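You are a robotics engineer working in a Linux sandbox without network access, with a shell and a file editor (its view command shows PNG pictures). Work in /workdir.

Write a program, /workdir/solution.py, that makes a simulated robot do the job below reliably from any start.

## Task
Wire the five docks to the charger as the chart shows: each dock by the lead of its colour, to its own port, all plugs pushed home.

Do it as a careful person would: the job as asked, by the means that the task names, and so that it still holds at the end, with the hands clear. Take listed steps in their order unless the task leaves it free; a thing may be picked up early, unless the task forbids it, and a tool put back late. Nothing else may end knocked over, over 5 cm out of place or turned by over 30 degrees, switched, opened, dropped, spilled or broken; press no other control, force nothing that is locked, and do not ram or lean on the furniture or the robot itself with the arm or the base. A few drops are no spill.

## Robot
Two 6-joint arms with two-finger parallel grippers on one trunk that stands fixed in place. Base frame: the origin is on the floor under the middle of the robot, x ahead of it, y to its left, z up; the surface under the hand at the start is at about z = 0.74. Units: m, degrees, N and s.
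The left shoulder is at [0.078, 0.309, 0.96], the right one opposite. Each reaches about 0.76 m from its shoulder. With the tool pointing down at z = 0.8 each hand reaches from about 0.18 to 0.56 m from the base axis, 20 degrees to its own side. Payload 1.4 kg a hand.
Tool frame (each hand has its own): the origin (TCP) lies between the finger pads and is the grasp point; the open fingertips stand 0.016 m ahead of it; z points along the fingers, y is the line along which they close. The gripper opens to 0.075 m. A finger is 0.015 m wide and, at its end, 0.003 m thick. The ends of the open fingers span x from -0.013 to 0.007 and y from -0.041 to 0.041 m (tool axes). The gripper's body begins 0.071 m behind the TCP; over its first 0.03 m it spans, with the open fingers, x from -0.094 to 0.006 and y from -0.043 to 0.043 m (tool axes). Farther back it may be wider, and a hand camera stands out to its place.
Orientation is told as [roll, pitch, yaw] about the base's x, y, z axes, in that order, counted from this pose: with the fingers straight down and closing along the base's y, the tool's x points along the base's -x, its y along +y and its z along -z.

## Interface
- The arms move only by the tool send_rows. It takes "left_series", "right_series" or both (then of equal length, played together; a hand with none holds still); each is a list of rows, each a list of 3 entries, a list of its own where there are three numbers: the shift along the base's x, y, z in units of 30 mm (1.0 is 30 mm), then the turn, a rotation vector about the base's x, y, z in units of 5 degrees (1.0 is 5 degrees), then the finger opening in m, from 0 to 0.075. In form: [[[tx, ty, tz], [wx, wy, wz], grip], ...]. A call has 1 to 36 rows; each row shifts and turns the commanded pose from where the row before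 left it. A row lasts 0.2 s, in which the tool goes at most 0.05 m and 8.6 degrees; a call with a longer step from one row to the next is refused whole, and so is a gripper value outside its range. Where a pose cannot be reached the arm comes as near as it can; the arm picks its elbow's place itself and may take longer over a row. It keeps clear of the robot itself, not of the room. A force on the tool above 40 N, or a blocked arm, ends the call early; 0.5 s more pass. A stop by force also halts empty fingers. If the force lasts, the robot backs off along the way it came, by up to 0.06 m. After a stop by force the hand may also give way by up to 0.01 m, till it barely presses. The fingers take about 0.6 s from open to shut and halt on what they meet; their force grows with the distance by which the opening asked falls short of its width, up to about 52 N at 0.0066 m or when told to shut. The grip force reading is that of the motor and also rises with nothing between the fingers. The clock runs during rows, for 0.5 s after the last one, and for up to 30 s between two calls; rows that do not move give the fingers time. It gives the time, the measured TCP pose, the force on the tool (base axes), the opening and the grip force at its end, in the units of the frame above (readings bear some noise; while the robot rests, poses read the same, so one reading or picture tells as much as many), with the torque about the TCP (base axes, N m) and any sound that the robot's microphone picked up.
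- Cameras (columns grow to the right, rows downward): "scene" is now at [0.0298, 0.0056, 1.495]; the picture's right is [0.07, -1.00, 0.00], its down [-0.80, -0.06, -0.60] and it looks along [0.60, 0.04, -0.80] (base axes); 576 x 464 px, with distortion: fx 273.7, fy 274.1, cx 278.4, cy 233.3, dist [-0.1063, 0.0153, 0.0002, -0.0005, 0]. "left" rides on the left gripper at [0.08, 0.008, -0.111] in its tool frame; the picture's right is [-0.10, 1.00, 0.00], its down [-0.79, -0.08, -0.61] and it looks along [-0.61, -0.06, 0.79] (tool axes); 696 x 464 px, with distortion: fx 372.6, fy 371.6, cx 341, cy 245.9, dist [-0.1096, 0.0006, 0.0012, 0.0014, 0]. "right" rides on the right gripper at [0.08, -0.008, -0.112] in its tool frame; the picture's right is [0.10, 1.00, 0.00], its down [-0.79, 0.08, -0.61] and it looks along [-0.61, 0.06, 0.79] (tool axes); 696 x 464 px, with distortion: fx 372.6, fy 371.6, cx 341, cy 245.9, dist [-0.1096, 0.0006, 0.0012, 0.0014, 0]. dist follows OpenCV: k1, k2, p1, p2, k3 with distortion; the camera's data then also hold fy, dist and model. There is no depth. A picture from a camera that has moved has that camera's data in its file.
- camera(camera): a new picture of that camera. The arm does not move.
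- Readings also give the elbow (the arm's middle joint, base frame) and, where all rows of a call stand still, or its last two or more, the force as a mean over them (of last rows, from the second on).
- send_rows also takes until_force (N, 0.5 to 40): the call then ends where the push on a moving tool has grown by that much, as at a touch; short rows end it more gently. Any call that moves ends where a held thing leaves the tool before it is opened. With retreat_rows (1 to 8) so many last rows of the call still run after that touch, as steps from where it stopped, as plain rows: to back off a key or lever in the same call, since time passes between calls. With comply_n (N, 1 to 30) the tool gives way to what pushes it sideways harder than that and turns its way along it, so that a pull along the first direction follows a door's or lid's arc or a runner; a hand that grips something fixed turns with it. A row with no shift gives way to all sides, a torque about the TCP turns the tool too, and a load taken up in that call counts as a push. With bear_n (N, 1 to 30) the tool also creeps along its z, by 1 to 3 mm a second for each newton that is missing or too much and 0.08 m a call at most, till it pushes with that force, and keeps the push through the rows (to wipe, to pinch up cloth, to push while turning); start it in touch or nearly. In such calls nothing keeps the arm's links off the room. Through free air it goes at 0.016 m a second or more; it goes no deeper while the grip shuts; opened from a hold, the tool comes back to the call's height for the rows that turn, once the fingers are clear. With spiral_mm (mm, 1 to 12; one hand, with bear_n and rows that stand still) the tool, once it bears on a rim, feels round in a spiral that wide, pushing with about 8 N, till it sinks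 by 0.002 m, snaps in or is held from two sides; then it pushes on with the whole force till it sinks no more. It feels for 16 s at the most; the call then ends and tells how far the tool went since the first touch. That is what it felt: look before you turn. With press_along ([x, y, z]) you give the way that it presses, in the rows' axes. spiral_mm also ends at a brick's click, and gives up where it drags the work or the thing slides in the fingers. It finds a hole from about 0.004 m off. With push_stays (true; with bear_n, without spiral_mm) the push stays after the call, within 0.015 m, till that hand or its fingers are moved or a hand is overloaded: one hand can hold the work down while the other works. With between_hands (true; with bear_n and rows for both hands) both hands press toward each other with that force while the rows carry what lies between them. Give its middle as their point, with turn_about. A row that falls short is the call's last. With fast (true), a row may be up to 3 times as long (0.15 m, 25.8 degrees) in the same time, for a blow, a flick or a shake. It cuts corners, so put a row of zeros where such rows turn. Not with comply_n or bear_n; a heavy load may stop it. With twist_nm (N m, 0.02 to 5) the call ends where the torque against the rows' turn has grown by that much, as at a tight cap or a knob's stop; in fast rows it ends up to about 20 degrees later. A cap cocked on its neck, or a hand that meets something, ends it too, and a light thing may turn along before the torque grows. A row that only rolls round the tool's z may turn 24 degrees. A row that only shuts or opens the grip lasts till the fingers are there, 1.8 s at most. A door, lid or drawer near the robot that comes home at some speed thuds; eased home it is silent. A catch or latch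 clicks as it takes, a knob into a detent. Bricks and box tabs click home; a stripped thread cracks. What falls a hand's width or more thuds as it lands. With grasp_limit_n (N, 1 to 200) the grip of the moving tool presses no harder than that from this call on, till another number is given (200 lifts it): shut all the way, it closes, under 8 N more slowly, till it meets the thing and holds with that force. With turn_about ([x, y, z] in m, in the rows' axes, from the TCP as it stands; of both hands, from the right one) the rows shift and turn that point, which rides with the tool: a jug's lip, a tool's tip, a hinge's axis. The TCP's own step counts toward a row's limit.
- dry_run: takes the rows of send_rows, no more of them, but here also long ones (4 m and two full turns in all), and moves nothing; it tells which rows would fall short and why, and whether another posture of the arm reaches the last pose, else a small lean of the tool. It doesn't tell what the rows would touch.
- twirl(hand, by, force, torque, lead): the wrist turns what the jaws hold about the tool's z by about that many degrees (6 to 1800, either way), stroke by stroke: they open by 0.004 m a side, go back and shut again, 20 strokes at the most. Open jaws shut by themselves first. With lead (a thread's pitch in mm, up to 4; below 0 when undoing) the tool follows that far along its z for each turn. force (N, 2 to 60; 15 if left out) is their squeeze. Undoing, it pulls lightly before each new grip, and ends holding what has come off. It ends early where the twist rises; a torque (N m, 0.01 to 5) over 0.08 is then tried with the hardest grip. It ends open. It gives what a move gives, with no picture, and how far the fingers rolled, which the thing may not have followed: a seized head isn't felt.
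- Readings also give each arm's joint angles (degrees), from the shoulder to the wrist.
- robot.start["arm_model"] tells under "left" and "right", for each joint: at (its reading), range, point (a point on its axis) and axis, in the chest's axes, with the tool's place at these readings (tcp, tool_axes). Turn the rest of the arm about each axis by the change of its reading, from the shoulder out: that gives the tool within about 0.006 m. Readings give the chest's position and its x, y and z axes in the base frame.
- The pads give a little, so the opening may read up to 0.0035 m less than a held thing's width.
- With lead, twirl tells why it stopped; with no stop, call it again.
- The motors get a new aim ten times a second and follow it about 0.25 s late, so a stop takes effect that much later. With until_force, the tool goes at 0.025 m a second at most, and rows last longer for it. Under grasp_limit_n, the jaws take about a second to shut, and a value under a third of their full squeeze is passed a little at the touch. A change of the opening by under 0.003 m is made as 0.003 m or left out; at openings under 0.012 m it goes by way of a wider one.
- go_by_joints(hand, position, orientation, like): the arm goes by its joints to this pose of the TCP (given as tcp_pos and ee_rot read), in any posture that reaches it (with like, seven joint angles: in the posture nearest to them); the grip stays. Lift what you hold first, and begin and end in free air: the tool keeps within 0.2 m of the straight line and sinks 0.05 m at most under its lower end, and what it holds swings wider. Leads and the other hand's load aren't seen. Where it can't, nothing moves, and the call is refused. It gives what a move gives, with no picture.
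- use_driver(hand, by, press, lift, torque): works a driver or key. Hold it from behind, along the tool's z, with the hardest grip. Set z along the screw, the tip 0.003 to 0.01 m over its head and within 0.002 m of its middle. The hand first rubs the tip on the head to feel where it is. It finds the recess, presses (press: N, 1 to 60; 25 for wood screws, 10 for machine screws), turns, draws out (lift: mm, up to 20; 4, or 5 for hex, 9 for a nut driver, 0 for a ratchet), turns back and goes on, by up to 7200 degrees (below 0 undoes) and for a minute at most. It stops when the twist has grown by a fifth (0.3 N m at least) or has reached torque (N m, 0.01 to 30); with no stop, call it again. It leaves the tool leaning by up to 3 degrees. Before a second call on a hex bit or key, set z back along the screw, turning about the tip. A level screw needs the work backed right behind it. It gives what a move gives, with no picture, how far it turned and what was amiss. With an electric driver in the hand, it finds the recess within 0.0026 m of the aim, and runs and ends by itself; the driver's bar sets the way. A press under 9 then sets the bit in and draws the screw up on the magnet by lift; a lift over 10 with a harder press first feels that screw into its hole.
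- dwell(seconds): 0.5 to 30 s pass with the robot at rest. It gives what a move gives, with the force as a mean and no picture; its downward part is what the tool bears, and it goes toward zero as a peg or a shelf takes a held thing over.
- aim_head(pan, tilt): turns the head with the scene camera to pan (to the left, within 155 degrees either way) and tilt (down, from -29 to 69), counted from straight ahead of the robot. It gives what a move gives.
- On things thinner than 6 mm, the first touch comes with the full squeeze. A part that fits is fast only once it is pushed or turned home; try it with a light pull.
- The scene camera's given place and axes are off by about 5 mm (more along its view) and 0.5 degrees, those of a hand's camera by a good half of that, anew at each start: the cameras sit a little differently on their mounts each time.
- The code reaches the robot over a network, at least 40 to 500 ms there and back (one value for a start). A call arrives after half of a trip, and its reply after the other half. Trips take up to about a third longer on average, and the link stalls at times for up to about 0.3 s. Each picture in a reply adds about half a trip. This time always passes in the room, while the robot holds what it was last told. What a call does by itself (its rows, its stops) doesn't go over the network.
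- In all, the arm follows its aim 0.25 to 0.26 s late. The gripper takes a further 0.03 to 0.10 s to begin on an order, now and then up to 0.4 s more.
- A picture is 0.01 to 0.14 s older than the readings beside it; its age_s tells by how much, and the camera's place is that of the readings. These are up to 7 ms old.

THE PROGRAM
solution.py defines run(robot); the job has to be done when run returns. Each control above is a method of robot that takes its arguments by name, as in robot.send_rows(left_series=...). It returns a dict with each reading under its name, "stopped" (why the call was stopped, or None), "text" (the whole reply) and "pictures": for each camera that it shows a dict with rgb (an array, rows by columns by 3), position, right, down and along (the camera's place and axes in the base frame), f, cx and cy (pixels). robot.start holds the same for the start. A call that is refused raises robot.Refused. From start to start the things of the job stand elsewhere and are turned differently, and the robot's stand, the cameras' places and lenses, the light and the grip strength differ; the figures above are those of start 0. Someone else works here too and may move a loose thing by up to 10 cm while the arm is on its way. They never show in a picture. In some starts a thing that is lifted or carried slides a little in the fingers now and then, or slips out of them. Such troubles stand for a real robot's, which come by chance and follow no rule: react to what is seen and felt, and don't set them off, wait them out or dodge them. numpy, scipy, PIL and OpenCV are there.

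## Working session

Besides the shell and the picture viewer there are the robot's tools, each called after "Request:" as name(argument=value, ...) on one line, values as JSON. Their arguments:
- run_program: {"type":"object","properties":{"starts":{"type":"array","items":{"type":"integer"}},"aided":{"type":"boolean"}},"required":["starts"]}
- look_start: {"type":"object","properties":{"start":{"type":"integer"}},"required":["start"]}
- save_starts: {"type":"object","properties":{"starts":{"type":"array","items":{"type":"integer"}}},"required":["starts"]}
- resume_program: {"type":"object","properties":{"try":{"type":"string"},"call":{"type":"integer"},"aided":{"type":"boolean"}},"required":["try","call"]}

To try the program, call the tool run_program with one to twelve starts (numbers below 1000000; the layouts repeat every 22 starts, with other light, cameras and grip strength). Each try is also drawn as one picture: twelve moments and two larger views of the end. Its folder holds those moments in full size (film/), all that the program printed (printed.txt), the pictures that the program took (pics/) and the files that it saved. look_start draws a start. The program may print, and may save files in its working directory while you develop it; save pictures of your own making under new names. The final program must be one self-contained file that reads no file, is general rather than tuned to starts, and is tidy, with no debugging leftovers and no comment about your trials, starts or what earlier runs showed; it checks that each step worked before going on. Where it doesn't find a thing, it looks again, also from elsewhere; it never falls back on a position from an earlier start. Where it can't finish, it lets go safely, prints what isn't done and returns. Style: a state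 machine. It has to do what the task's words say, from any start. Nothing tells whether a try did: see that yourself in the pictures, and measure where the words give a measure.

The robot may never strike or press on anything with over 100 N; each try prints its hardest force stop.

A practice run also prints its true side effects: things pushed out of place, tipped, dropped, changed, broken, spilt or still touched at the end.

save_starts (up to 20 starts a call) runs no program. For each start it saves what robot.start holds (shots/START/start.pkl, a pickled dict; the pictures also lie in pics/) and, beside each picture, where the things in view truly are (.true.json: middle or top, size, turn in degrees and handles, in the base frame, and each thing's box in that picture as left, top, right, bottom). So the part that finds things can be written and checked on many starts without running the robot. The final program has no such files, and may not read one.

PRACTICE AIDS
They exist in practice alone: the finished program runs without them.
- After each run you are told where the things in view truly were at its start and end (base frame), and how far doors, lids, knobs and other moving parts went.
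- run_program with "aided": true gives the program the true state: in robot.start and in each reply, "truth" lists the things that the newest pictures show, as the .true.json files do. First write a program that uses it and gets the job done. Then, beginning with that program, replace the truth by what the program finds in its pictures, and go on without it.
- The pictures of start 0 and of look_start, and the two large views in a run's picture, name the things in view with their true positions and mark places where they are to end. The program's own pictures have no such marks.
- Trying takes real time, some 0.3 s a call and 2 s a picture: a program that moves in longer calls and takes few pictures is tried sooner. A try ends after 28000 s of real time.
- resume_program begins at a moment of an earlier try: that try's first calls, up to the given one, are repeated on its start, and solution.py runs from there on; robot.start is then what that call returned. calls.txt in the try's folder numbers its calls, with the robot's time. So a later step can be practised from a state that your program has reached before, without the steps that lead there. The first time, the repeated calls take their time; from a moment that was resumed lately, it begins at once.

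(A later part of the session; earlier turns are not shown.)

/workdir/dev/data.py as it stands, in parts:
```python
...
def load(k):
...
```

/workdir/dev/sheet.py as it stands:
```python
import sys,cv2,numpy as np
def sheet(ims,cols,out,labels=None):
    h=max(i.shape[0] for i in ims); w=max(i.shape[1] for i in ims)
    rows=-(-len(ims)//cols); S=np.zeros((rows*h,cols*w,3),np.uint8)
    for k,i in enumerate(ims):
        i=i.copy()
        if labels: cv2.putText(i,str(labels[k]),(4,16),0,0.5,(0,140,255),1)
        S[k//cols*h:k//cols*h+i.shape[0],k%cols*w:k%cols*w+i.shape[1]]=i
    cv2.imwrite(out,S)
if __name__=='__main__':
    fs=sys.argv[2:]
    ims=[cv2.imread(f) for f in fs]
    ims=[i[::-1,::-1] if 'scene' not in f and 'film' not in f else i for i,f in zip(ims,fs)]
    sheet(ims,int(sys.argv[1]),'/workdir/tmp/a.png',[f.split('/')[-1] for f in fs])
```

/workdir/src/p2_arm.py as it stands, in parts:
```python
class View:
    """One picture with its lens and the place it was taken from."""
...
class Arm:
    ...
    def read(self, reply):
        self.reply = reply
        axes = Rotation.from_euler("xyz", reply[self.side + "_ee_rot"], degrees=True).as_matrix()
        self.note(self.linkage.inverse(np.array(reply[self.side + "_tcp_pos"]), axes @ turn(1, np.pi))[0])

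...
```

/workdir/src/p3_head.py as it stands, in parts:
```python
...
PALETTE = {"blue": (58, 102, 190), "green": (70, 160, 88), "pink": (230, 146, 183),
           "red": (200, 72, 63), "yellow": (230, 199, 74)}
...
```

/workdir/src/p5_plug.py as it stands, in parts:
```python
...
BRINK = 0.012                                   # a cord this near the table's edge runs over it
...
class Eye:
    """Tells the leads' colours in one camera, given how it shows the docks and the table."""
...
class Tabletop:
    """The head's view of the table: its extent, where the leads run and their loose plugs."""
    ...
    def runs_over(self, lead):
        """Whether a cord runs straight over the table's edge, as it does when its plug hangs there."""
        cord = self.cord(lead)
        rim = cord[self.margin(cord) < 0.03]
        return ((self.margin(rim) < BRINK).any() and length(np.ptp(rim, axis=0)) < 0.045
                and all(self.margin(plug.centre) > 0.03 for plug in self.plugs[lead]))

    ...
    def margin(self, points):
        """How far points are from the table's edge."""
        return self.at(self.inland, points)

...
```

Request:
run_program(starts=[404,413,408,410,402,403], aided=true)

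```text
start 404: the program ran to its end; ended at 1650 s after 761 calls; force stops 6, the hardest at 59 N; side effects: none; picture: runs/082_start404/film.png
truly, at the start (base frame, m): blue lead middle [0.406, 0.112, 0.742]; blue flat plug middle [0.403, 0.358, 0.745], turned 1.0 degrees; blue small plug middle [0.409, -0.135, 0.745], turned -179.0 degrees; green lead middle [0.32, 0.006, 0.742]; green flat plug middle [0.265, 0.243, 0.745], turned 23.0 degrees; green small plug middle [0.35, -0.235, 0.745], turned -172.0 degrees; pink lead middle [0.462, 0.104, 0.742]; pink flat plug middle [0.465, 0.35, 0.745], turned -1.0 degrees; pink small plug middle [0.459, -0.142, 0.745], turned 179.0 degrees; yellow lead middle [0.319, 0.126, 0.743]; yellow flat plug middle [0.3, 0.368, 0.745], turned 11.0 degrees; yellow small plug middle [0.324, -0.118, 0.745], turned -180.0 degrees; red lead middle [0.362, 0.105, 0.742]; red flat plug middle [0.364, 0.351, 0.745], turned 0.0 degrees; red small plug middle [0.361, -0.14, 0.745], turned 180.0 degrees; cordless flosser middle [0.483, 0.44, 0.881], turned -90.0 degrees
truly, at the end (base frame, m): blue lead middle [0.376, 0.344, 0.753]; blue flat plug middle [0.501, 0.181, 0.773], turned -90.0 degrees; blue small plug middle [0.421, 0.53, 0.774], turned -89.0 degrees; green lead middle [0.346, 0.32, 0.755]; green flat plug middle [0.501, 0.217, 0.775], turned -90.0 degrees; green small plug middle [0.419, 0.44, 0.774], turned -90.0 degrees; pink lead middle [0.432, 0.054, 0.755]; pink flat plug middle [0.501, 0.109, 0.773], turned -90.0 degrees; pink small plug middle [0.501, -0.1, 0.774], turned -90.0 degrees; yellow lead middle [0.402, -0.032, 0.756]; yellow flat plug middle [0.501, 0.145, 0.775],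 turned -91.0 degrees; yellow small plug middle [0.421, -0.239, 0.774], turned -93.0 degrees; red lead middle [0.402, -0.126, 0.76]; red flat plug middle [0.501, 0.073, 0.774], turned -88.0 degrees; red small plug middle [0.42, -0.329, 0.774], turned -93.0 degrees; cordless toothbrush middle [0.483, 0.53, 0.883], turned -90.0 degrees
chart: the blue lead joins dock 1 and port 2, from the left
chart: the green lead joins dock 2 and port 1, from the left
chart: the pink lead joins dock 3 and port 4, from the left
chart: the red lead joins dock 5 and port 5, from the left
chart: the yellow lead joins dock 4 and port 3, from the left
the yellow lead's dock plug is home
the red lead's dock plug is home
the pink lead's dock plug is home
grasp: something is in the fingers' way at the red lead's charger plug
tug: something is in the fingers' way at the red lead's charger plug
grasp: something is in the fingers' way at the red lead's charger plug
the red lead's charger plug is home
grasp: the right arm stopped: stopped in row 7 (right hand): the held thing left the tool; the commanded pose is now the measured one
the pink lead's charger plug is home
the yellow lead's charger plug is home
the blue lead's dock plug is home
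the blue lead's charger plug is home
the green lead's dock plug is home
take_next: the left arm stopped: stopped in row 23 (left hand): the force on the tool passed its limit at 59 N (the readings are from after the stop); the commanded pose is now the measured one
the green lead's dock plug is in, to be looked at
the green lead's charger plug is home

start 413: the program ran to its end; ended at 2140 s after 865 calls; force stops 0; side effects: none; picture: runs/082_start413/film.png
truly, at the start (base frame, m): blue lead middle [0.39, -0.038, 0.745]; blue flat plug middle [0.496, 0.161, 0.745], turned -39.0 degrees; blue small plug middle [0.395, -0.272, 0.745], turned -170.0 degrees; green lead middle [0.298, -0.006, 0.742]; green flat plug middle [0.293, 0.24, 0.745], turned 1.0 degrees; green small plug middle [0.303, -0.25, 0.745], turned -179.0 degrees; pink lead middle [0.429, 0.06, 0.742]; pink flat plug middle [0.422, 0.305, 0.745], turned 2.0 degrees; pink small plug middle [0.44, -0.186, 0.745], turned -178.0 degrees; yellow lead middle [0.33, 0.118, 0.742]; yellow flat plug middle [0.327, 0.364, 0.745], turned 1.0 degrees; yellow small plug middle [0.333, -0.128, 0.745], turned -179.0 degrees; red lead middle [0.365, 0.089, 0.742]; red flat plug middle [0.362, 0.335, 0.745], turned 1.0 degrees; red small plug middle [0.368, -0.156, 0.745], turned -179.0 degrees; cordless flosser middle [0.483, 0.39, 0.881], turned -90.0 degrees
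truly, at the end (base frame, m): blue lead middle [0.377, 0.296, 0.758]; blue flat plug middle [0.501, 0.131, 0.774], turned 90.0 degrees; blue small plug middle [0.421, 0.48, 0.774], turned 91.0 degrees; green lead middle [0.345, 0.259, 0.757]; green flat plug middle [0.501, 0.167, 0.773], turned -90.0 degrees; green small plug middle [0.419, 0.39, 0.773], turned -90.0 degrees; pink lead middle [0.381, -0.046, 0.755]; pink flat plug middle [0.501, 0.059, 0.774], turned -90.0 degrees; pink small plug middle [0.501, -0.15, 0.774], turned -89.0 degrees; yellow lead middle [0.392, -0.091, 0.753]; yellow flat plug middle [0.501, 0.095, 0.774], turned -89.0 degrees; yellow small plug middle [0.421, -0.29, 0.774], turned -90.0 degrees; red lead middle [0.397, -0.161, 0.764]; red flat plug middle [0.501, 0.023, 0.774], turned -88.0 degrees; red small plug middle [0.417, -0.374, 0.767], turned -105.0 degrees; cordless toothbrush middle [0.483, 0.48, 0.883], turned -90.0 degrees
chart: the blue lead joins dock 1 and port 2, from the left
chart: the green lead joins dock 2 and port 1, from the left
chart: the pink lead joins dock 3 and port 4, from the left
chart: the red lead joins dock 5 and port 5, from the left
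chart: the yellow lead joins dock 4 and port 3, from the left
the yellow lead's dock plug is home
the pink lead's dock plug is home
the pink lead's dock plug is in, to be looked at
the red lead's dock plug is home
the red lead's dock plug is in, to be looked at
grasp: the fingers closed to 0.0103 m on the pink lead's charger plug
the red lead's charger plug is home
grasp: the fingers closed to 0.01 m on the pink lead's charger plug
grasp: the fingers closed to 0.01 m on the pink lead's charger plug
the yellow lead's charger plug is home
the blue lead's dock plug is home
the blue lead's charger plug is home
the green lead's dock plug is home
the green lead's charger plug is home
grasp: the fingers closed to 0.0103 m on the pink lead's charger plug
the pink lead's charger plug is home

start 408: the program ran to its end; ended at 1041 s after 436 calls; force stops 0; side effects: none; picture: runs/082_start408/film.png
truly, at the start (base frame, m): blue lead middle [0.388, 0.178, 0.742]; blue flat plug middle [0.376, 0.424, 0.745], turned 3.0 degrees; blue small plug middle [0.4, -0.068, 0.745], turned -177.0 degrees; green lead middle [0.29, 0.14, 0.742]; green flat plug middle [0.281, 0.386, 0.745], turned 2.0 degrees; green small plug middle [0.298, -0.105, 0.745], turned -178.0 degrees; pink lead middle [0.45, 0.103, 0.742]; pink flat plug middle [0.445, 0.349, 0.745], turned 1.0 degrees; pink small plug middle [0.454, -0.143, 0.745], turned -179.0 degrees; yellow lead middle [0.333, 0.181, 0.742]; yellow flat plug middle [0.33, 0.427, 0.745], turned 1.0 degrees; yellow small plug middle [0.338, -0.066, 0.745], turned -179.0 degrees; red lead middle [0.371, 0.011, 0.742]; red flat plug middle [0.358, 0.257, 0.745], turned 3.0 degrees; red small plug middle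 [0.382, -0.234, 0.745], turned -177.0 degrees; cordless flosser middle [0.483, 0.44, 0.881], turned -90.0 degrees
truly, at the end (base frame, m): blue lead middle [0.317, 0.385, 0.743]; blue flat plug middle [0.369, 0.622, 0.745], turned -21.0 degrees; blue small plug middle [0.344, 0.146, 0.747], turned -151.0 degrees; green lead middle [0.282, 0.367, 0.742]; green flat plug middle [0.326, 0.599, 0.745], turned -28.0 degrees; green small plug middle [0.294, 0.125, 0.745], turned -176.0 degrees; pink lead middle [0.388, 0.013, 0.767]; pink flat plug middle [0.501, 0.109, 0.774], turned -90.0 degrees; pink small plug middle [0.501, -0.1, 0.774], turned -90.0 degrees; yellow lead middle [0.335, -0.047, 0.752]; yellow flat plug middle [0.337, 0.198, 0.745], turned -8.0 degrees; yellow small plug middle [0.421, -0.24, 0.774], turned -91.0 degrees; red lead middle [0.403, -0.122, 0.754]; red flat plug middle [0.501, 0.073, 0.774], turned -89.0 degrees; red small plug middle [0.419, -0.328, 0.773], turned -95.0 degrees; cordless toothbrush middle [0.483, 0.53, 0.883], turned -90.0 degrees
chart: the blue lead joins dock 1 and port 2, from the left
chart: the green lead joins dock 2 and port 1, from the left
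chart: the pink lead joins dock 3 and port 4, from the left
chart: the red lead joins dock 5 and port 5, from the left
chart: the yellow lead joins dock 4 and port 3, from the left
the red lead's dock plug is home
the pink lead's dock plug is home
the pink lead's dock plug is in, to be looked at
the red lead's charger plug is home
the yellow lead's dock plug is home
the pink lead's charger plug is home

start 410: the program ran to its end; ended at 2156 s after 966 calls; force stops 1, the hardest at 40 N; side effects: charge blue lead b on the floor; picture: runs/082_start410/film.png
truly, at the start (base frame, m): blue lead middle [0.442, -0.039, 0.743]; blue flat plug middle [0.439, 0.2, 0.745], turned 1.0 degrees; blue small plug middle [0.374, -0.25, 0.75], turned 132.0 degrees; green lead middle [0.337, -0.176, 0.742]; green flat plug middle [0.345, 0.069, 0.745], turned -2.0 degrees; green small plug middle [0.329, -0.421, 0.745], turned 178.0 degrees; pink lead middle [0.5, -0.11, 0.742]; pink flat plug middle [0.492, 0.136, 0.745], turned 2.0 degrees; pink small plug middle [0.508, -0.356, 0.745], turned -178.0 degrees; yellow lead middle [0.367, -0.05, 0.742]; yellow flat plug middle [0.369, 0.196, 0.745], turned 0.0 degrees; yellow small plug middle [0.364, -0.297, 0.745], turned 179.0 degrees; red lead middle [0.426, -0.163, 0.742]; red flat plug middle [0.403, 0.077, 0.745], turned 2.0 degrees; red small plug middle [0.441, -0.403, 0.745], turned 179.0 degrees; cordless face brush middle [0.613, -0.3, 0.865], turned -90.0 degrees
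truly, at the end (base frame, m): blue lead middle [0.284, 0.176, 0.015]; blue small plug middle [0.288, 0.407, 0.005], turned 0.0 degrees; green lead middle [0.395, 0.11, 0.756]; green flat plug middle [0.551, 0.017, 0.773], turned -90.0 degrees; green small plug middle [0.47, 0.24, 0.774], turned -90.0 degrees; pink lead middle [0.43, -0.195, 0.752]; pink flat plug middle [0.551, -0.091, 0.774], turned -90.0 degrees; pink small plug middle [0.551, -0.301, 0.774], turned -88.0 degrees; yellow lead middle [0.438, -0.236, 0.758]; yellow flat plug middle [0.551, -0.055, 0.774], turned -89.0 degrees; yellow small plug middle [0.471, -0.44, 0.774], turned -92.0 degrees; red lead middle [0.326, -0.406, 0.75]; red flat plug middle [0.396, -0.247, 0.752], turned -76.0 degrees; red small plug middle [0.469, -0.53, 0.774], turned -89.0 degrees; cordless foot file middle [0.533, -0.44, 0.86], turned -90.0 degrees; cordless nail buffer middle [0.533, -0.53, 0.861], turned -90.0 degrees
chart: the blue lead joins dock 1 and port 2, from the left
chart: the green lead joins dock 2 and port 1, from the left
chart: the pink lead joins dock 3 and port 4, from the left
chart: the red lead joins dock 5 and port 5, from the left
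chart: the yellow lead joins dock 4 and port 3, from the left
the red lead's dock plug is home
the red lead's dock plug is in, to be looked at
the yellow lead's dock plug is home
the pink lead's dock plug is home
tug: no piece of the cord of the blue lead's charger plug can be taken
tug: no piece of the cord of the blue lead's charger plug can be taken
tug: no piece of the cord of the blue lead's charger plug can be taken
tug: no piece of the cord of the blue lead's charger plug can be taken
grasp: the fingers closed to 0.018 m on the red lead's charger plug
the pink lead's charger plug is home
grasp: something is in the fingers' way at the yellow lead's charger plug
the yellow lead's charger plug is home
grasp: the fingers closed to 0.01 m on the red lead's charger plug
the red lead's dock plug is in, to be looked at
grasp: the fingers closed to 0.01 m on the red lead's charger plug
tug: no piece of the cord of the blue lead's dock plug can be taken
tug: no piece of the cord of the blue lead's dock plug can be taken
tug: no piece of the cord of the blue lead's dock plug can be taken
tug: no piece of the cord of the blue lead's dock plug can be taken
the green lead's dock plug is home
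the green lead's charger plug is home
tug: no piece of the cord of the blue lead's charger plug can be taken
tug: no piece of the cord of the blue lead's charger plug can be taken
tug: no piece of the cord of the blue lead's charger plug can be taken
tug: no piece of the cord of the blue lead's charger plug can be taken
grasp: the fingers closed to 0.018 m on the red lead's charger plug
grasp: the fingers closed to 0.0176 m on the red lead's charger plug
grasp: the fingers closed to 0.01 m on the red lead's charger plug
grasp: the fingers closed to 0.01 m on the red lead's charger plug
grasp: the fingers closed to 0.01 m on the red lead's charger plug
tug: no piece of the cord of the blue lead's dock plug can be taken
tug: no piece of the cord of the blue lead's dock plug can be taken
tug: no piece of the cord of the blue lead's dock plug can be taken
tug: no piece of the cord of the blue lead's dock plug can be taken
not done: the blue lead's charger plug, the blue lead's dock plug, the red lead's charger plug

start 402: the program ran to its end; ended at 947 s after 418 calls; force stops 1, the hardest at 40 N; side effects: none; picture: runs/082_start402/film.png
truly, at the start (base frame, m): blue lead middle [0.431, -0.095, 0.742]; blue flat plug middle [0.485, 0.142, 0.745], turned -10.0 degrees; blue small plug middle [0.38, -0.334, 0.745], turned 168.0 degrees; green lead middle [0.273, 0.021, 0.742]; green flat plug middle [0.276, 0.266, 0.745], turned -1.0 degrees; green small plug middle [0.27, -0.224, 0.745], turned 179.0 degrees; pink lead middle [0.503, 0.057, 0.742]; pink flat plug middle [0.559, 0.295, 0.745], turned -15.0 degrees; pink small plug middle [0.472, -0.187, 0.745], turned 176.0 degrees; yellow lead middle [0.317, 0.089, 0.742]; yellow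 flat plug middle [0.295, 0.334, 0.745], turned 5.0 degrees; yellow small plug middle [0.339, -0.157, 0.745], turned -175.0 degrees; red lead middle [0.433, -0.002, 0.744]; red flat plug middle [0.474, 0.234, 0.745], turned -11.0 degrees; red small plug middle [0.415, -0.243, 0.747], turned 173.0 degrees; cordless face brush middle [0.563, -0.2, 0.865], turned -90.0 degrees
truly, at the end (base frame, m): blue lead middle [0.361, 0.286, 0.742]; blue flat plug middle [0.358, 0.532, 0.745], turned 0.0 degrees; blue small plug middle [0.342, 0.041, 0.745], turned 169.0 degrees; green lead middle [0.281, 0.391, 0.742]; green flat plug middle [0.313, 0.631, 0.745], turned -15.0 degrees; green small plug middle [0.281, 0.148, 0.745], turned -180.0 degrees; pink lead middle [0.382, -0.078, 0.752]; pink flat plug middle [0.501, 0.009, 0.774], turned -90.0 degrees; pink small plug middle [0.501, -0.2, 0.774], turned -91.0 degrees; yellow lead middle [0.391, -0.147, 0.755]; yellow flat plug middle [0.501, 0.045, 0.774], turned -90.0 degrees; yellow small plug middle [0.421, -0.34, 0.774], turned -91.0 degrees; red lead middle [0.401, -0.223, 0.761]; red flat plug middle [0.501, -0.027, 0.774], turned -89.0 degrees; red small plug middle [0.419, -0.429, 0.774], turned -93.0 degrees; cordless toothbrush middle [0.483, 0.43, 0.883], turned -90.0 degrees
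chart: the blue lead joins dock 1 and port 2, from the left
chart: the green lead joins dock 2 and port 1, from the left
chart: the pink lead joins dock 3 and port 4, from the left
chart: the red lead joins dock 5 and port 5, from the left
chart: the yellow lead joins dock 4 and port 3, from the left
the red lead's dock plug is home
the pink lead's dock plug is home
take_next: the fingers closed to 0.0173 m on the pink lead's charger plug
the red lead's charger plug is home
the yellow lead's dock plug is home
the yellow lead's charger plug is home
grasp: the fingers closed to 0.0173 m on the blue lead's charger plug
the yellow lead's charger plug is not home
the yellow lead's charger plug is home
the pink lead's charger plug is home

start 403: the program ran to its end; ended at 1439 s after 675 calls; force stops 0; side effects: none; picture: runs/082_start403/film.png
truly, at the start (base frame, m): blue lead middle [0.403, 0.07, 0.742]; blue flat plug middle [0.403, 0.316, 0.745], turned 0.0 degrees; blue small plug middle [0.403, -0.176, 0.745], turned -180.0 degrees; green lead middle [0.309, -0.032, 0.742]; green flat plug middle [0.308, 0.214, 0.745], turned 1.0 degrees; green small plug middle [0.315, -0.277, 0.745], turned -179.0 degrees; pink lead middle [0.467, 0.037, 0.742]; pink flat plug middle [0.446, 0.282, 0.745], turned 5.0 degrees; pink small plug middle [0.487, -0.209, 0.745], turned -175.0 degrees; yellow lead middle [0.38, 0.178, 0.744]; yellow flat plug middle [0.375, 0.422, 0.745], turned 4.0 degrees; yellow small plug middle [0.329, -0.055, 0.745], turned 155.0 degrees; red lead middle [0.332, 0.057, 0.748]; red flat plug middle [0.361, 0.298, 0.748], turned 57.0 degrees; red small plug middle [0.347, -0.186, 0.746], turned -128.0 degrees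; cordless flosser middle [0.483, 0.39, 0.881], turned -90.0 degrees
truly, at the end (base frame, m): blue lead middle [0.377, 0.3, 0.762]; blue flat plug middle [0.501, 0.131, 0.773], turned -90.0 degrees; blue small plug middle [0.421, 0.48, 0.774], turned -89.0 degrees; green lead middle [0.277, 0.424, 0.742]; green flat plug middle [0.312, 0.66, 0.745], turned -18.0 degrees; green small plug middle [0.298, 0.182, 0.745], turned -175.0 degrees; pink lead middle [0.38, -0.035, 0.754]; pink flat plug middle [0.501, 0.059, 0.774], turned -90.0 degrees; pink small plug middle [0.501, -0.15, 0.774], turned -90.0 degrees; yellow lead middle [0.39, -0.091, 0.757]; yellow flat plug middle [0.501, 0.095, 0.774], turned -89.0 degrees; yellow small plug middle [0.421, -0.29, 0.774], turned -91.0 degrees; red lead middle [0.402, -0.175, 0.768]; red flat plug middle [0.501, 0.023, 0.773], turned 90.0 degrees; red small plug middle [0.42, -0.379, 0.774], turned 88.0 degrees; cordless toothbrush middle [0.483, 0.48, 0.883], turned -90.0 degrees
chart: the blue lead joins dock 1 and port 2, from the left
chart: the green lead joins dock 2 and port 1, from the left
chart: the pink lead joins dock 3 and port 4, from the left
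chart: the red lead joins dock 5 and port 5, from the left
chart: the yellow lead joins dock 4 and port 3, from the left
grasp: the fingers closed to 0.01 m on the red lead's dock plug
tug: no piece of the cord of the pink lead's dock plug can be taken
tug: no piece of the cord of the pink lead's dock plug can be taken
tug: no piece of the cord of the pink lead's dock plug can be taken
tug: no piece of the cord of the pink lead's dock plug can be taken
tug: no piece of the cord of the pink lead's dock plug can be taken
tug: no piece of the cord of the pink lead's dock plug can be taken
tug: no piece of the cord of the pink lead's dock plug can be taken
tug: no piece of the cord of the pink lead's dock plug can be taken
tug: no piece of the cord of the pink lead's dock plug can be taken
the red lead's dock plug is home
grasp: something is in the fingers' way at the yellow lead's dock plug
the yellow lead's dock plug is home
the pink lead's dock plug is home
grasp: something is in the fingers' way at the yellow lead's charger plug
the yellow lead's charger plug is home
the red lead's charger plug is home
the pink lead's charger plug is home
the blue lead's dock plug is home
the blue lead's dock plug is in, to be looked at
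align: the blue lead's charger plug does not come to its socket
the blue lead's charger plug is not home
the blue lead's charger plug is home
```

```bash
cd /workdir && python3 dev/brief.py 082_start403 0 230 | cut -c1-190 | head -90
```

```text
 socket err 2.1 [7, 7, 8, 7, 6, 6, 8, 8, 7, 6] chart True [1.06 0.89 0.27]
Rs #63 at [0.348 -0.187] yaw -87 w 11.4 h13 grip right 15 stage [0.36 -0.24] -30 ROLL on its side 90 low 0.01 0.01
Rs #75 at [0.355 -0.243] yaw -41 w 11.2 h13 grip right 28 stage [0.36 -0.36] 0 tip-1 ROLL on its side 90 low 0.01 0.01
Rs #87 at [0.362 -0.366] yaw -10 w 10.7 h13 grip right 43 ROLL on its side 90 !! SETBACK the fingers closed to 0.01 m on Rs low 0.03 0.01 recover#94
Ps #98 notseen x2 true [0.487, -0.209, 0.745] search#102 tug#102 !! SETBACK no piece of the cord of Ps can be taken recover#106
Ps #108 notseen x2 true [0.487, -0.209, 0.745] search#112 tug#112 !! SETBACK no piece of the cord of Ps can be taken recover#116
Ps #118 notseen x2 true [0.487, -0.209, 0.745] search#122 tug#122 !! SETBACK no piece of the cord of Ps can be taken recover#126
Ps #128 notseen x2 true [0.487, -0.209, 0.745] search#132 tug#132 !! SETBACK no piece of the cord of Ps can be taken recover#136
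Ps #138 notseen x2 true [0.487, -0.209, 0.745] search#142 tug#142 !! SETBACK no piece of the cord of Ps can be taken recover#146
Ps #148 notseen x2 true [0.487, -0.209, 0.745] search#152 tug#152 !! SETBACK no piece of the cord of Ps can be taken recover#156
Ps #158 notseen x2 true [0.487, -0.209, 0.745] search#162 tug#162 !! SETBACK no piece of the cord of Ps can be taken recover#166
Ps #168 notseen x2 true [0.487, -0.209, 0.745] search#172 tug#172 !! SETBACK no piece of the cord of Ps can be taken recover#176
Ps #178 notseen x2 true [0.487, -0.209, 0.745] search#182 tug#182 !! SETBACK no piece of the cord of Ps can be taken recover#186
Rs #188 at [0.364 -0.367] yaw -14 w 10.9 h13 grip right 28 stage [0.375 -0.51] -75 tip1 ROLL on its side 90 low 0.01 0.01
Rs #200 at [0.372 -0.513] yaw -68 w 12.2 grip right 43 low 0.03 0.0121 align#210 [-2.2 2.4] [0.2 0.3] push *snap STOP r14 r the arm was blocked
Ys #224 at [0.328 -0.054] yaw -115 w 13.6 FLANKED grip left 0 stage [0.36 -0.06] -15 !! SETBACK something is in the fingers' way at Ys low 0.02 0.0252
```

```bash
cd /workdir && python3 dev/brief.py 082_start410 0 330 | cut -c1-190 | head -90
```

```text
 socket err 2.3 [6, 7, 7, 7, 6, 7, 8, 8, 8, 6] chart True [1.09 0.82 0.28]
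Rs #63 at [0.44 -0.405] yaw -91 w 11.8 grip right 43 low 0.02 0.012 align#73 [0.2 2.7] [-1 -0.7] push *snap THROW Rf
Rf #86 at [0.41 -0.114] yaw 87 w 16.2 *thud, thud THROWN (array([0.243 , -0.3801, 0.77]), np.float64(1.5239748589683089))
Rf #99 notseen x2 true [0.268, -0.482, 0.449] search#103 unplug#103 *pop hoist#113 HIGH [0.48 -0.18 1.28] yaw -45 align#117 [-1.9 1.6] [0.2 0.1] push *snap inspect#129 Rs 0.02 0.8 
Ys #133 at [0.328 -0.343] yaw -92 w 12.9 FLANKED grip right 0 stage [0.375 -0.42] -75 low 0.01 0.012
Ys #145 at [0.374 -0.419] yaw -76 w 12.0 ttilt -2 grip right 43 low 0.03 0.012 align#155 [0.1 -0.7] push *snap
Ps #165 at [0.508 -0.356] yaw -88 w 12.8 grip right 28 roll18 stage [0.435 -0.36] -60 low 0.01 0.0116
Ps #177 at [0.437 -0.363] yaw -38 w 12.7 ttilt -4 h15 grip right 43 low 0.03 0.012 align#187 [-0 -0] [-0.1 0.1] push *snap
Gf #200 at [0.342 0.067] yaw 87 w 16.3 grip left -12 flip stage [0.36 0.48] 90 tow low 0.01 0.016
Bf #214 notseen x2 true [0.167, 0.044, 0.052] search#218 notseen x6 true [0.167, 0.044, 0.052] tug#232 !! SETBACK no piece of the cord of Bf can be taken recover#239
Bf #241 notseen x2 true [0.167, 0.044, 0.052] search#245 tug#245 !! SETBACK no piece of the cord of Bf can be taken recover#252
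Bf #254 notseen x2 true [0.167, 0.044, 0.052] search#258 notseen x6 true [0.167, 0.044, 0.052] tug#272 !! SETBACK no piece of the cord of Bf can be taken recover#279
Bf #281 notseen x2 true [0.167, 0.044, 0.052] search#285 tug#285 !! SETBACK no piece of the cord of Bf can be taken recover#292
Rf #294 at [0.454 -0.173] yaw -9 w 16.5 h20 grip right 0 stage [0.465 -0.15] 60 !! SETBACK the fingers closed to 0.018 m on Rf low 0.03 0.018 recover#301
Rf #305 at [0.454 -0.173] yaw -9 w 16.5 h20 tug#307 piece [0.401 -0.186] right 0 to [0.42 -0.3]
Rf #319 at [0.474 -0.255] yaw 3 w 17.1 h20 PINNED
Yf #321 at [0.374 -0.01] yaw 89 w 16.2 FLANKED PINNED
Pf #323 at [0.419 -0.002] yaw 55 w 17.1 ttilt -2 grip right 43 low 0.01 0.016
```

```bash
cd /workdir && cat tmp/hv.py | head -40; cat dev/data.py | head -30; python3 - <<'E'
exec(open('/workdir/dev/data.py').read())
for run,lo,hi in (('082_start403',0,200),('082_start410',0,240)):
    D=pickle.load(open(f'/workdir/runs/{run}/log.pkl','rb'))
    eye=Eye.__new__(Eye); eye.__dict__.update(D['eyes']['head'])
    for r in D['log']:
        if r['what']!='head' or not lo<=r['n']<=hi: continue
        v=View.__new__(View); v.__dict__.update(r['view']); v.rgb=cv2.imdecode(v.rgb,1)
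        T=Tabletop(v,eye,r['boxes'])
        print(run,r['n'])
        for k,name in enumerate(PALETTE):
            cord=T.cord(k); m=T.margin(cord)
            if len(cord) and (m.min()<BRINK or name in('pink',)): print('   ',name,round(float(m.min()),3),cord[m.argmin()][:2].round(2),T.runs_over(k),[p.centre[:2].round(2).tolist() for p in T.plugs[k]])
E
```

```text
# hv.py COLS RUN:n,n  head views nearest to these calls, cropped
exec(open('/workdir/dev/data.py').read())
import os; TOP,BOT=map(int,os.environ.get("ROWS","195,365").split(",")); ims=[];lab=[]
for arg in sys.argv[2:]:
  run,ns=arg.split(':')
  H=[r for r in pickle.load(open(f'/workdir/runs/{run}/log.pkl','rb'))['log'] if r['what']=='head']
  if '-' in ns:
    a,b=map(int,ns.split('-')); rs=[r for r in H if a<=r['n']<=b]
  else: rs=[min(H,key=lambda r:abs(r['n']-int(n))) for n in ns.split(',')]
  for r in rs:
    im=cv2.imdecode(r['view']['rgb'],1)[...,::-1]
    ims.append(cv2.resize(im[TOP:BOT,0:576],None,fx=1.5,fy=1.5,interpolation=cv2.INTER_CUBIC)); lab.append('%s %d'%(run[4:],r['n']))
sheet(ims,int(sys.argv[1]),'/workdir/tmp/a.png',lab)
import pickle,sys,glob,os
for f in sorted(glob.glob('/workdir/src/p*.py')): exec(compile(open(f).read(),f,'exec'))
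sys.path.insert(0,'/workdir/dev')
from sheet import sheet
np.set_printoptions(precision=4,suppress=True,linewidth=200)
LAY=pickle.load(open('/workdir/tmp/lay.pkl','rb'))
STARTS=[1,2,3,4,6,8,9,10,13,17]
class Fake:
    def __init__(s,start): s.start=start
def load(k):
    D=pickle.load(open(f'/workdir/runs/024_start{k}/data.pkl','rb')); out=dict(scene=[],left=[],right=[],d=D['d'],start=D['start'])
    out['arms']={s:Arm(Fake(D['start']),s) for s in SIDES}
    for s,tag,p in D['log']:
        p['rgb']=cv2.imdecode(p['rgb'],1)
        if s=='scene': v=View(p)
        else:
            v=View.__new__(View); v.__dict__.update(p); out['arms'][s].place(v)
        v.tag=tag; out[s].append(v)
    return out
def bgr(a): return np.ascontiguousarray(a[...,::-1])
def loadlog(run):
    D=pickle.load(open(f'/workdir/runs/{run}/log.pkl','rb'))
    D['arms']={s:Arm(Fake(D['start']),s) for s in SIDES}
    for s in SIDES: D['arms'][s].model=D['models'][s]
    D['eye']={}
    for k,e in D.get('eyes',{}).items():
        D['eye'][k]=Eye.__new__(Eye); D['eye'][k].__dict__.update(e)
    def mk(d):
        p=Plug.__new__(Plug); p.thick=THICK; p.__dict__.update(d); return p
    for r in D['log']:
082_start403 63
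    pink 0.191 [0.43 0.27] False [[0.45, 0.28], [0.49, -0.21]]
082_start403 98
    pink 0.01 [ 0.24 -0.3 ] True [[0.45, 0.28], [0.49, -0.21]]
    red 0.002 [ 0.24 -0.28] False [[0.33, 0.04], [0.36, -0.37]]
082_start403 108
    pink 0.013 [ 0.25 -0.3 ] False [[0.45, 0.28], [0.49, -0.21]]
    red 0.002 [ 0.24 -0.28] False [[0.33, 0.04], [0.36, -0.37]]
082_start403 118
    pink 0.01 [ 0.24 -0.3 ] True [[0.45, 0.28], [0.49, -0.21]]
    red 0.002 [ 0.24 -0.28] False [[0.33, 0.04], [0.36, -0.37]]
082_start403 128
    pink 0.01 [ 0.24 -0.3 ] True [[0.45, 0.28], [0.49, -0.21]]
    red 0.002 [ 0.24 -0.28] False [[0.33, 0.04], [0.36, -0.37]]
082_start403 138
    pink 0.008 [ 0.24 -0.29] True [[0.45, 0.28], [0.49, -0.21]]
    red 0.002 [ 0.24 -0.28] False [[0.33, 0.04], [0.36, -0.37]]
082_start403 148
    pink 0.038 [ 0.27 -0.33] False [[0.45, 0.28], [0.49, -0.21]]
    red 0.002 [ 0.24 -0.28] False [[0.33, 0.04], [0.36, -0.37]]
082_start403 158
    pink 0.013 [ 0.25 -0.3 ] False [[0.45, 0.28], [0.49, -0.21]]
    red 0.002 [ 0.24 -0.28] False [[0.33, 0.04], [0.36, -0.37]]
082_start403 168
    pink 0.023 [ 0.26 -0.31] False [[0.45, 0.28], [0.49, -0.21]]
    red 0.002 [ 0.24 -0.28] False [[0.33, 0.04], [0.36, -0.37]]
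082_start403 178
    pink 0.023 [ 0.26 -0.31] False [[0.45, 0.28], [0.49, -0.21]]
    red 0.002 [ 0.24 -0.28] False [[0.33, 0.04], [0.36, -0.37]]
082_start403 188
    pink 0.013 [ 0.25 -0.3 ] False [[0.45, 0.28], [0.49, -0.21]]
    red 0.002 [ 0.24 -0.28] False [[0.33, 0.04], [0.36, -0.37]]
082_start410 63
    pink 0.111 [ 0.4 -0.1] False [[0.51, -0.35], [0.49, 0.13]]
082_start410 86
    pink 0.073 [ 0.36 -0.41] False [[0.51, -0.35], [0.49, 0.13]]
082_start410 99
    pink 0.187 [ 0.48 -0.04] False [[0.51, -0.35], [0.49, 0.13]]
    red 0.002 [ 0.28 -0.48] True []
082_start410 133
    pink 0.067 [ 0.35 -0.33] False [[0.51, -0.35], [0.49, 0.13]]
082_start410 165
    pink 0.187 [ 0.48 -0.04] False [[0.51, -0.35], [0.49, 0.13]]
082_start410 200
    pink 0.008 [ 0.29 -0.17] False [[0.41, -0.04], [0.4, -0.26]]
082_start410 214
    pink 0.025 [ 0.31 -0.11] False [[0.42, 0.0], [0.39, -0.21]]
```

```bash
cd /workdir && ROWS=190,400 python3 tmp/hv.py 2 082_start410:63,86,99,133,200,214
```

```text
(no output)
```

View /workdir/tmp/a.png

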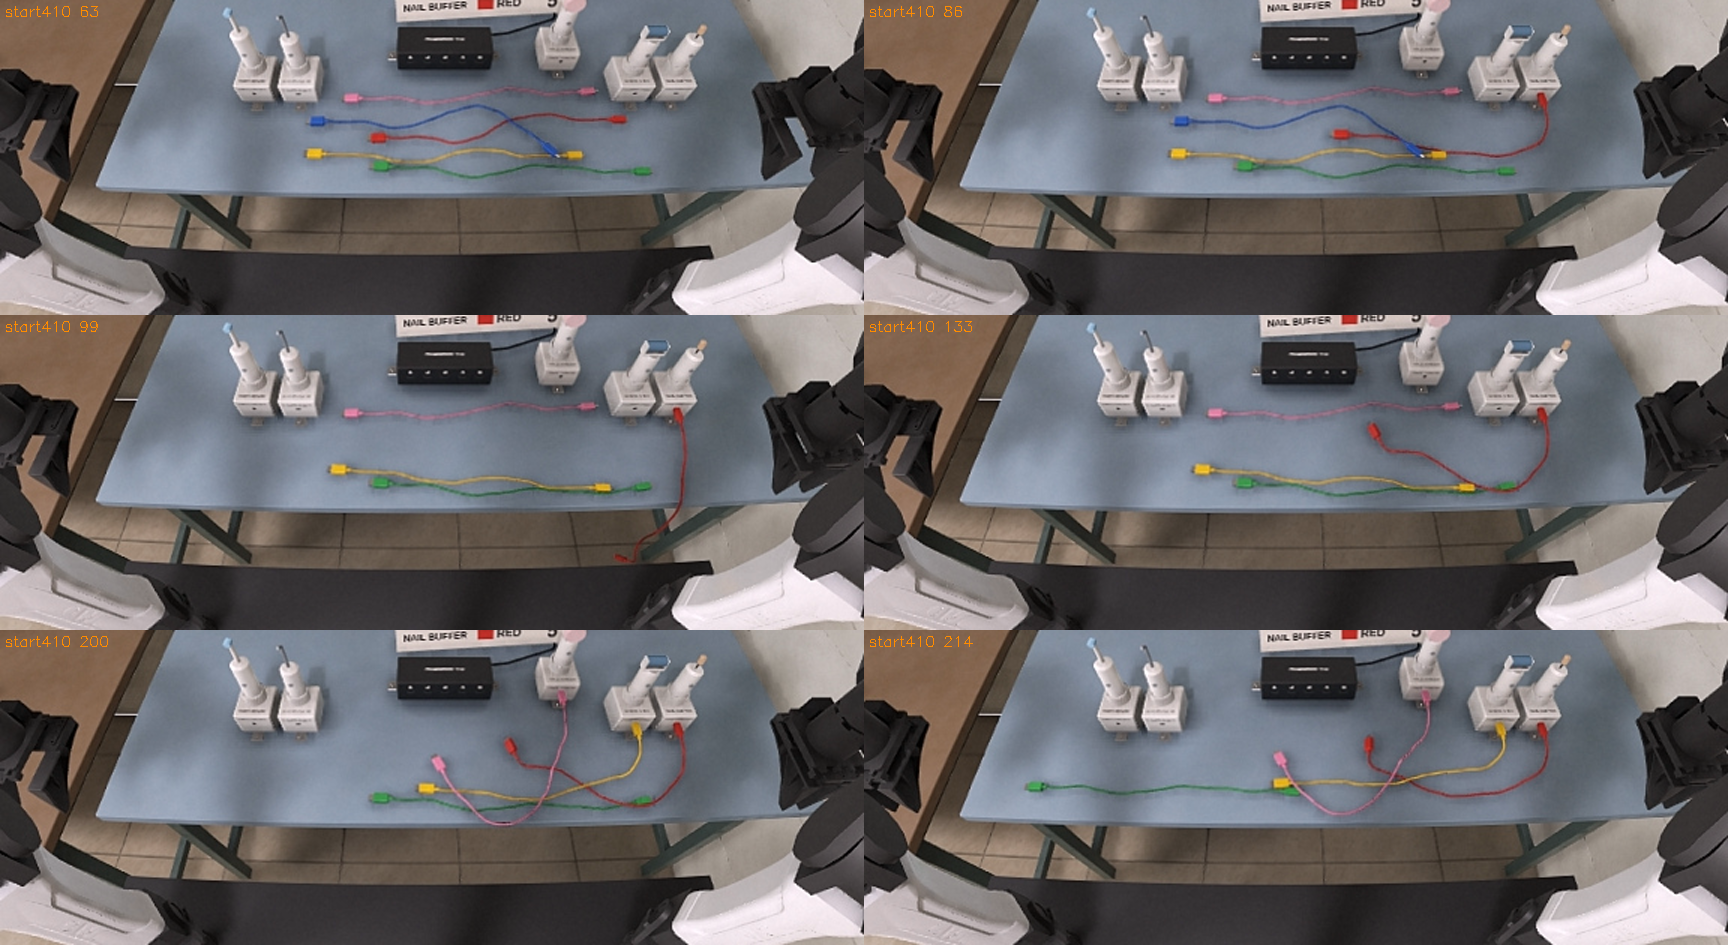

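```bash
cd /workdir && python3 dev/brief.py 082_start410 290 970 | grep -a '^Rf\|^Rs' | cut -c1-230; echo; python3 dev/brief.py 082_start413 0 970 | grep -a '^Pf\|^Ps\|^Rs\|^Rf' | cut -c1-230
```

```text
Rf #294 at [0.454 -0.173] yaw -9 w 16.5 h20 grip right 0 stage [0.465 -0.15] 60 !! SETBACK the fingers closed to 0.018 m on Rf low 0.03 0.018 recover#301
Rf #305 at [0.454 -0.173] yaw -9 w 16.5 h20 tug#307 piece [0.401 -0.186] right 0 to [0.42 -0.3]
Rf #319 at [0.474 -0.255] yaw 3 w 17.1 h20 PINNED
Rf #343 at [0.473 -0.255] yaw -0 w 16.6 h20 PINNED
Rf #370 at [0.473 -0.255] yaw -2 w 16.2 h20 PINNED
Rf #398 at [0.473 -0.255] yaw -2 w 16.4 h20 PINNED
Rf #400 at [0.473 -0.255] yaw -2 w 16.4 h20 PINNED grip right 43 ROLL on its side -60 !! SETBACK the fingers closed to 0.01 m on Rf low 0.07 0.01 recover#407
Rf #411 at [0.475 -0.256] yaw -5 w 15.4 h20 PINNED grip right 28 stage [0.405 -0.18] 45 tip1 ROLL on its side -60 low 0.05 0.01
Rf #423 at [0.416 -0.183] yaw 33 w 17.3 h20 COVERED FLANKED PINNED
Rf #425 at [0.415 -0.183] yaw 33 w 17.4 h20 COVERED FLANKED PINNED tug#427 piece [0.381 -0.243] right 0 to [0.375 -0.36]
Rf #439 at [0.408 -0.293] yaw 42 w 18.1 ttilt -1 h21 COVERED FLANKED PINNED
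Rf #441 at [0.408 -0.294] yaw 42 w 18.1 ttilt -1 h21 COVERED FLANKED PINNED tug#443 piece [0.378 -0.352] right 0 to [0.36 -0.45] *thud, thud
Rf #455 notseen x2 true [0.241, -0.492, 0.443] search#459 unplug#459 *pop hoist#469 HIGH [0.51 -0.15 1.28] yaw -45 align#473 [-1.5 5.2] [0.4 -0.7] push *snap inspect#485 Rs 0.02 1.3 Ys 0.02 1.0 Rs 0.04 1.2 Ys 0.04 0.8 Ps 0.03 0.8 
Rf #495 at [0.482 -0.152] yaw 22 w 13.0 h18 grip right 28 stage [0.51 -0.15] -15 tip1 land [2 -1.4 1.6] fixed ROLL on its side 90 low 0.02 0.01
Rf #508 at [0.509 -0.148] yaw 12 w 15.0 h20 grip right 43 ROLL on its side -75 !! SETBACK the fingers closed to 0.01 m on Rf low 0.12 0.01 recover#515
Rf #723 at [0.509 -0.149] yaw 15 w 14.0 h19 grip right 28 stage [0.495 -0.24] -15 tip1 ROLL on its side -75 low 0.03 0.01
Rf #735 at [0.495 -0.236] yaw -15 w 13.1 h20 grip right 15 stage [0.45 -0.15] 15 tip1 ROLL on its side -60 low 0.04 0.01
Rf #747 at [0.45 -0.153] yaw 18 w 18.2 ttilt -7 h26 FLANKED grip right 43 NOSEDOWN -7 ROLL on an edge -45 !! SETBACK the fingers closed to 0.018 m on Rf low 0.22 0.018 recover#755
Rf #759 at [0.449 -0.152] yaw 22 w 17.8 ttilt -6 h25 FLANKED grip right 15 stage [0.54 -0.21] 45 !! SETBACK the fingers closed to 0.0176 m on Rf low 0.05 0.0176 recover#766
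Rf #770 at [0.449 -0.153] yaw 19 w 17.2 ttilt -2 h22 FLANKED tug#772 piece [0.399 -0.231] right 0 to [0.375 -0.33]
Rf #784 at [0.436 -0.251] yaw 22 w 15.6 h20 grip right 43 ROLL on its side -75 !! SETBACK the fingers closed to 0.01 m on Rf low 0.11 0.01 recover#791
Rf #795 at [0.438 -0.248] yaw 13 w 16.2 h20 grip right 28 stage [0.45 -0.21] 0 tip1 ROLL on its side -60 low 0.04 0.01
Rf #807 at [0.447 -0.21] yaw 1 w 16.9 h20 grip right 43 ROLL on its side -60 !! SETBACK the fingers closed to 0.01 m on Rf low 0.17 0.01 recover#814
Rf #818 at [0.448 -0.21] yaw 0 w 15.5 h20 grip right 15 stage [0.54 -0.21] 60 tip-1 ROLL on its side -60 low 0.04 0.01
Rf #830 at [0.486 -0.167] yaw 34 w 12.4 h17 grip right 15 stage [0.45 -0.27] 0 tip-1 ROLL on its side 90 low 0.02 0.01
Rf #842 at [0.444 -0.279] yaw -18 w 12.0 ttilt -1 h20 FLANKED grip right 28 stage [0.345 -0.18] 60 tip1 ROLL on its side -75 low 0.04 0.01
Rf #854 at [0.344 -0.18] yaw 44 w 15.8 h20 FLANKED grip right 43 ROLL on its side -75 !! SETBACK the fingers closed to 0.01 m on Rf low 0.15 0.01 recover#861
Rf #865 at [0.344 -0.18] yaw 44 w 15.4 h19 FLANKED grip right 15 stage [0.405 -0.24] 0 tip1 ROLL on its side -75 low 0.03 0.01

Rs #75 at [0.365 -0.155] yaw -89 w 11.7 FLANKED PINNED
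Rs #113 at [0.365 -0.155] yaw -89 w 11.8 FLANKED PINNED
Ps #115 at [0.438 -0.184] yaw -88 w 12.4 grip right -12 flip stage [0.45 -0.18] -45 low 0.01 0.0119
Ps #127 at [0.448 -0.182] yaw -42 w 12.4 PINNED
Rs #129 at [0.365 -0.154] yaw -89 w 11.5 PINNED
Rs #146 at [0.364 -0.155] yaw -89 w 11.8 FLANKED PINNED
Ps #148 at [0.448 -0.182] yaw -41 w 12.6 grip right 43 low 0.02 0.0119 align#158 [0.1 -0.5] push *snap THROW Pf
Pf #168 at [0.419 0.277] yaw 81 w 16.3 THROWN (array([0.193 , -0.0682, 0.77]), np.float64(2.4651109651936602))
Pf #181 notseen x4 true [0.219, -0.042, 0.536] search#190 unplug#190 *pop hoist#199 HIGH [0.42 -0.51 1.29] yaw -0 align#203 [0.1 -0.7] push *snap inspect#212 Ys 0.02 0.4 Ps 0.02 1.0 Ps 0.04 0.9 
Rs #220 at [0.352 -0.155] yaw -86 w 12.2 grip right -12 flip stage [0.375 -0.24] -45 low 0.01 0.0122
Rs #232 at [0.375 -0.247] yaw -53 w 12.0 ttilt -7 h16 grip right 43 NOSEDOWN -6 low 0.03 0.0119 align#243 [-0.7 3.8] [0.9 0.4] push *snap
Pf #270 at [0.38 -0.386] yaw -35 w 14.5 h17 tug#272 piece [0.327 -0.343] right 15 to [0.3 -0.24]
Rf #284 notseen x3 true [0.333, 0.056, 0.745] search#291 unplug#291 *pop hoist#300 HIGH [0.42 -0 1.28] yaw 0 align#304 [0.4 3.9] [0.3 0.2] push *snap inspect#316 Rs 0.02 0.8 Ys 0.02 0.6 Ps 0.02 1.2 Ps 0.04 0.9 
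Pf #324 at [0.256 -0.294] yaw -27 w 12.5 h17 grip right -12 stage [0.36 -0.15] -90 ROLL on its side 90 low 0.01 0.01
Pf #336 at [0.361 -0.146] yaw -47 w 15.2 ttilt -2 h18 grip right 0 flip stage [0.375 -0.21] -105 tip1 ROLL on its side 90 low 0.02 0.01
Pf #350 at [0.381 -0.214] yaw -60 w 16.0 h17 grip left 43 ROLL on its side 90 !! SETBACK the fingers closed to 0.0103 m on Pf low 0.09 0.0103 recover#358
Pf #362 at [0.382 -0.214] yaw -60 w 16.0 h17 grip right 28 stage [0.375 -0.42] -15 tip1 ROLL on its side 90 low 0.02 0.01
Pf #374 at [0.378 -0.41] yaw -28 w 14.2 h17 PINNED
Rf #376 at [0.375 -0.069] yaw 77 w 16.4 ttilt -1 grip right 0 stage [0.42 0] 60 low 0.01 0.0159
Rf #388 at [0.421 0.001] yaw 57 w 16.5 grip left 43 low 0.02 0.0159 align#399 [-0.2 3.5] [0.5 -0] push *snap
Pf #412 at [0.374 -0.408] yaw -43 w 15.0 h17 grip right 43 ROLL on its side 90 !! SETBACK the fingers closed to 0.01 m on Pf low 0.02 0.01 recover#419
Pf #423 at [0.373 -0.409] yaw -46 w 15.1 h17 grip right 28 stage [0.375 -0.51] -75 tip1 ROLL on its side 90 low 0.02 0.01
Pf #435 at [0.377 -0.504] yaw -66 w 13.4 h17 grip right 28 stage [0.42 -0.48] -45 tip1 ROLL on its side 90 low 0.02 0.01
Pf #447 at [0.423 -0.478] yaw -45 w 11.9 h17 grip right 28 stage [0.42 -0.54] -60 tip1 ROLL on its side 90 low 0.02 0.01
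Pf #459 at [0.422 -0.536] yaw -66 w 13.3 h17 grip right 28 stage [0.465 -0.51] -45 tip1 ROLL on its side 90 low 0.02 0.01
Pf #471 at [0.468 -0.505] yaw -46 w 13.9 h17 grip right 15 stage [0.36 -0.51] -75 tip1 ROLL on its side 90 low 0.02 0.01
Pf #483 at [0.366 -0.504] yaw -64 w 13.5 h17 grip right 28 stage [0.375 -0.42] -15 tip1 ROLL on its side 90 low 0.02 0.01
Pf #495 at [0.383 -0.417] yaw -26 w 13.9 h17 grip right 28 stage [0.435 -0.18] -75 tip1 ROLL on its side 90 low 0.02 0.01
Pf #507 at [0.439 -0.171] yaw -29 w 13.7 ttilt -5 h22 grip right 28 stage [0.435 -0.18] -75 tip1 ROLL on its side 90 low 0.02 0.01
Pf #519 at [0.436 -0.174] yaw -30 w 13.0 ttilt -4 h22 grip right 28 stage [0.375 -0.36] -15 tip1 ROLL on its side 90 low 0.02 0.01
Pf #531 at [0.381 -0.353] yaw -21 w 13.6 ttilt 6 h22 FLANKED grip right 28 stage [0.42 -0.48] -60 tip1 ROLL on its side 90 low 0.03 0.01
Pf #543 at [0.42 -0.471] yaw -53 w 12.4 h17 grip right 28 stage [0.33 -0.45] -15 tip-1 ROLL on its side 90 low 0.01 0.0097
Pf #555 at [0.323 -0.461] yaw -63 w 14.1 h17 grip right 43 ROLL on its side 90 !! SETBACK the fingers closed to 0.01 m on Pf low 0.02 0.01 recover#562
Pf #769 at [0.323 -0.461] yaw -66 w 13.2 h17 grip right 28 stage [0.465 -0.51] -45 tip1 ROLL on its side 90 low 0.02 0.01
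Pf #781 at [0.469 -0.504] yaw -53 w 14.2 h17 grip right 15 stage [0.51 -0.54] 0 ROLL on its side 90 low 0.02 0.01
Pf #793 at [0.501 -0.532] yaw -39 w 14.5 h17 grip right 15 stage [0.465 -0.57] -75 tip1 ROLL on its side 90 low 0.02 0.01
Pf #805 at [0.464 -0.546] yaw -46 w 14.3 h17 grip right 43 land [-2.6 1.9 -0.7] fixed ROLL on its side 90 !! SETBACK the fingers closed to 0.0103 m on Pf low 0.03 0.0103 recover#813
Pf #817 at [0.465 -0.546] yaw -50 w 14.0 h17 grip right 28 stage [0.42 -0.54] -60 tip1 land [1.7 2.3 -0.4] fixed ROLL on its side 90 low 0.02 0.01
Pf #830 at [0.421 -0.533] yaw -55 w 13.3 h17 grip right 28 stage [0.315 -0.57] -75 tip-1 ROLL on its side 90 low 0.02 0.01
Pf #842 at [0.318 -0.554] yaw -94 w 16.8 grip right 43 low 0.02 0.0159 align#852 [-5 -1.9] [0.3 0.3] push *snap RESCUED Pf END calls 865 sim 2139 real 2824 cpu 148 setbacks 4 seated 10 
```

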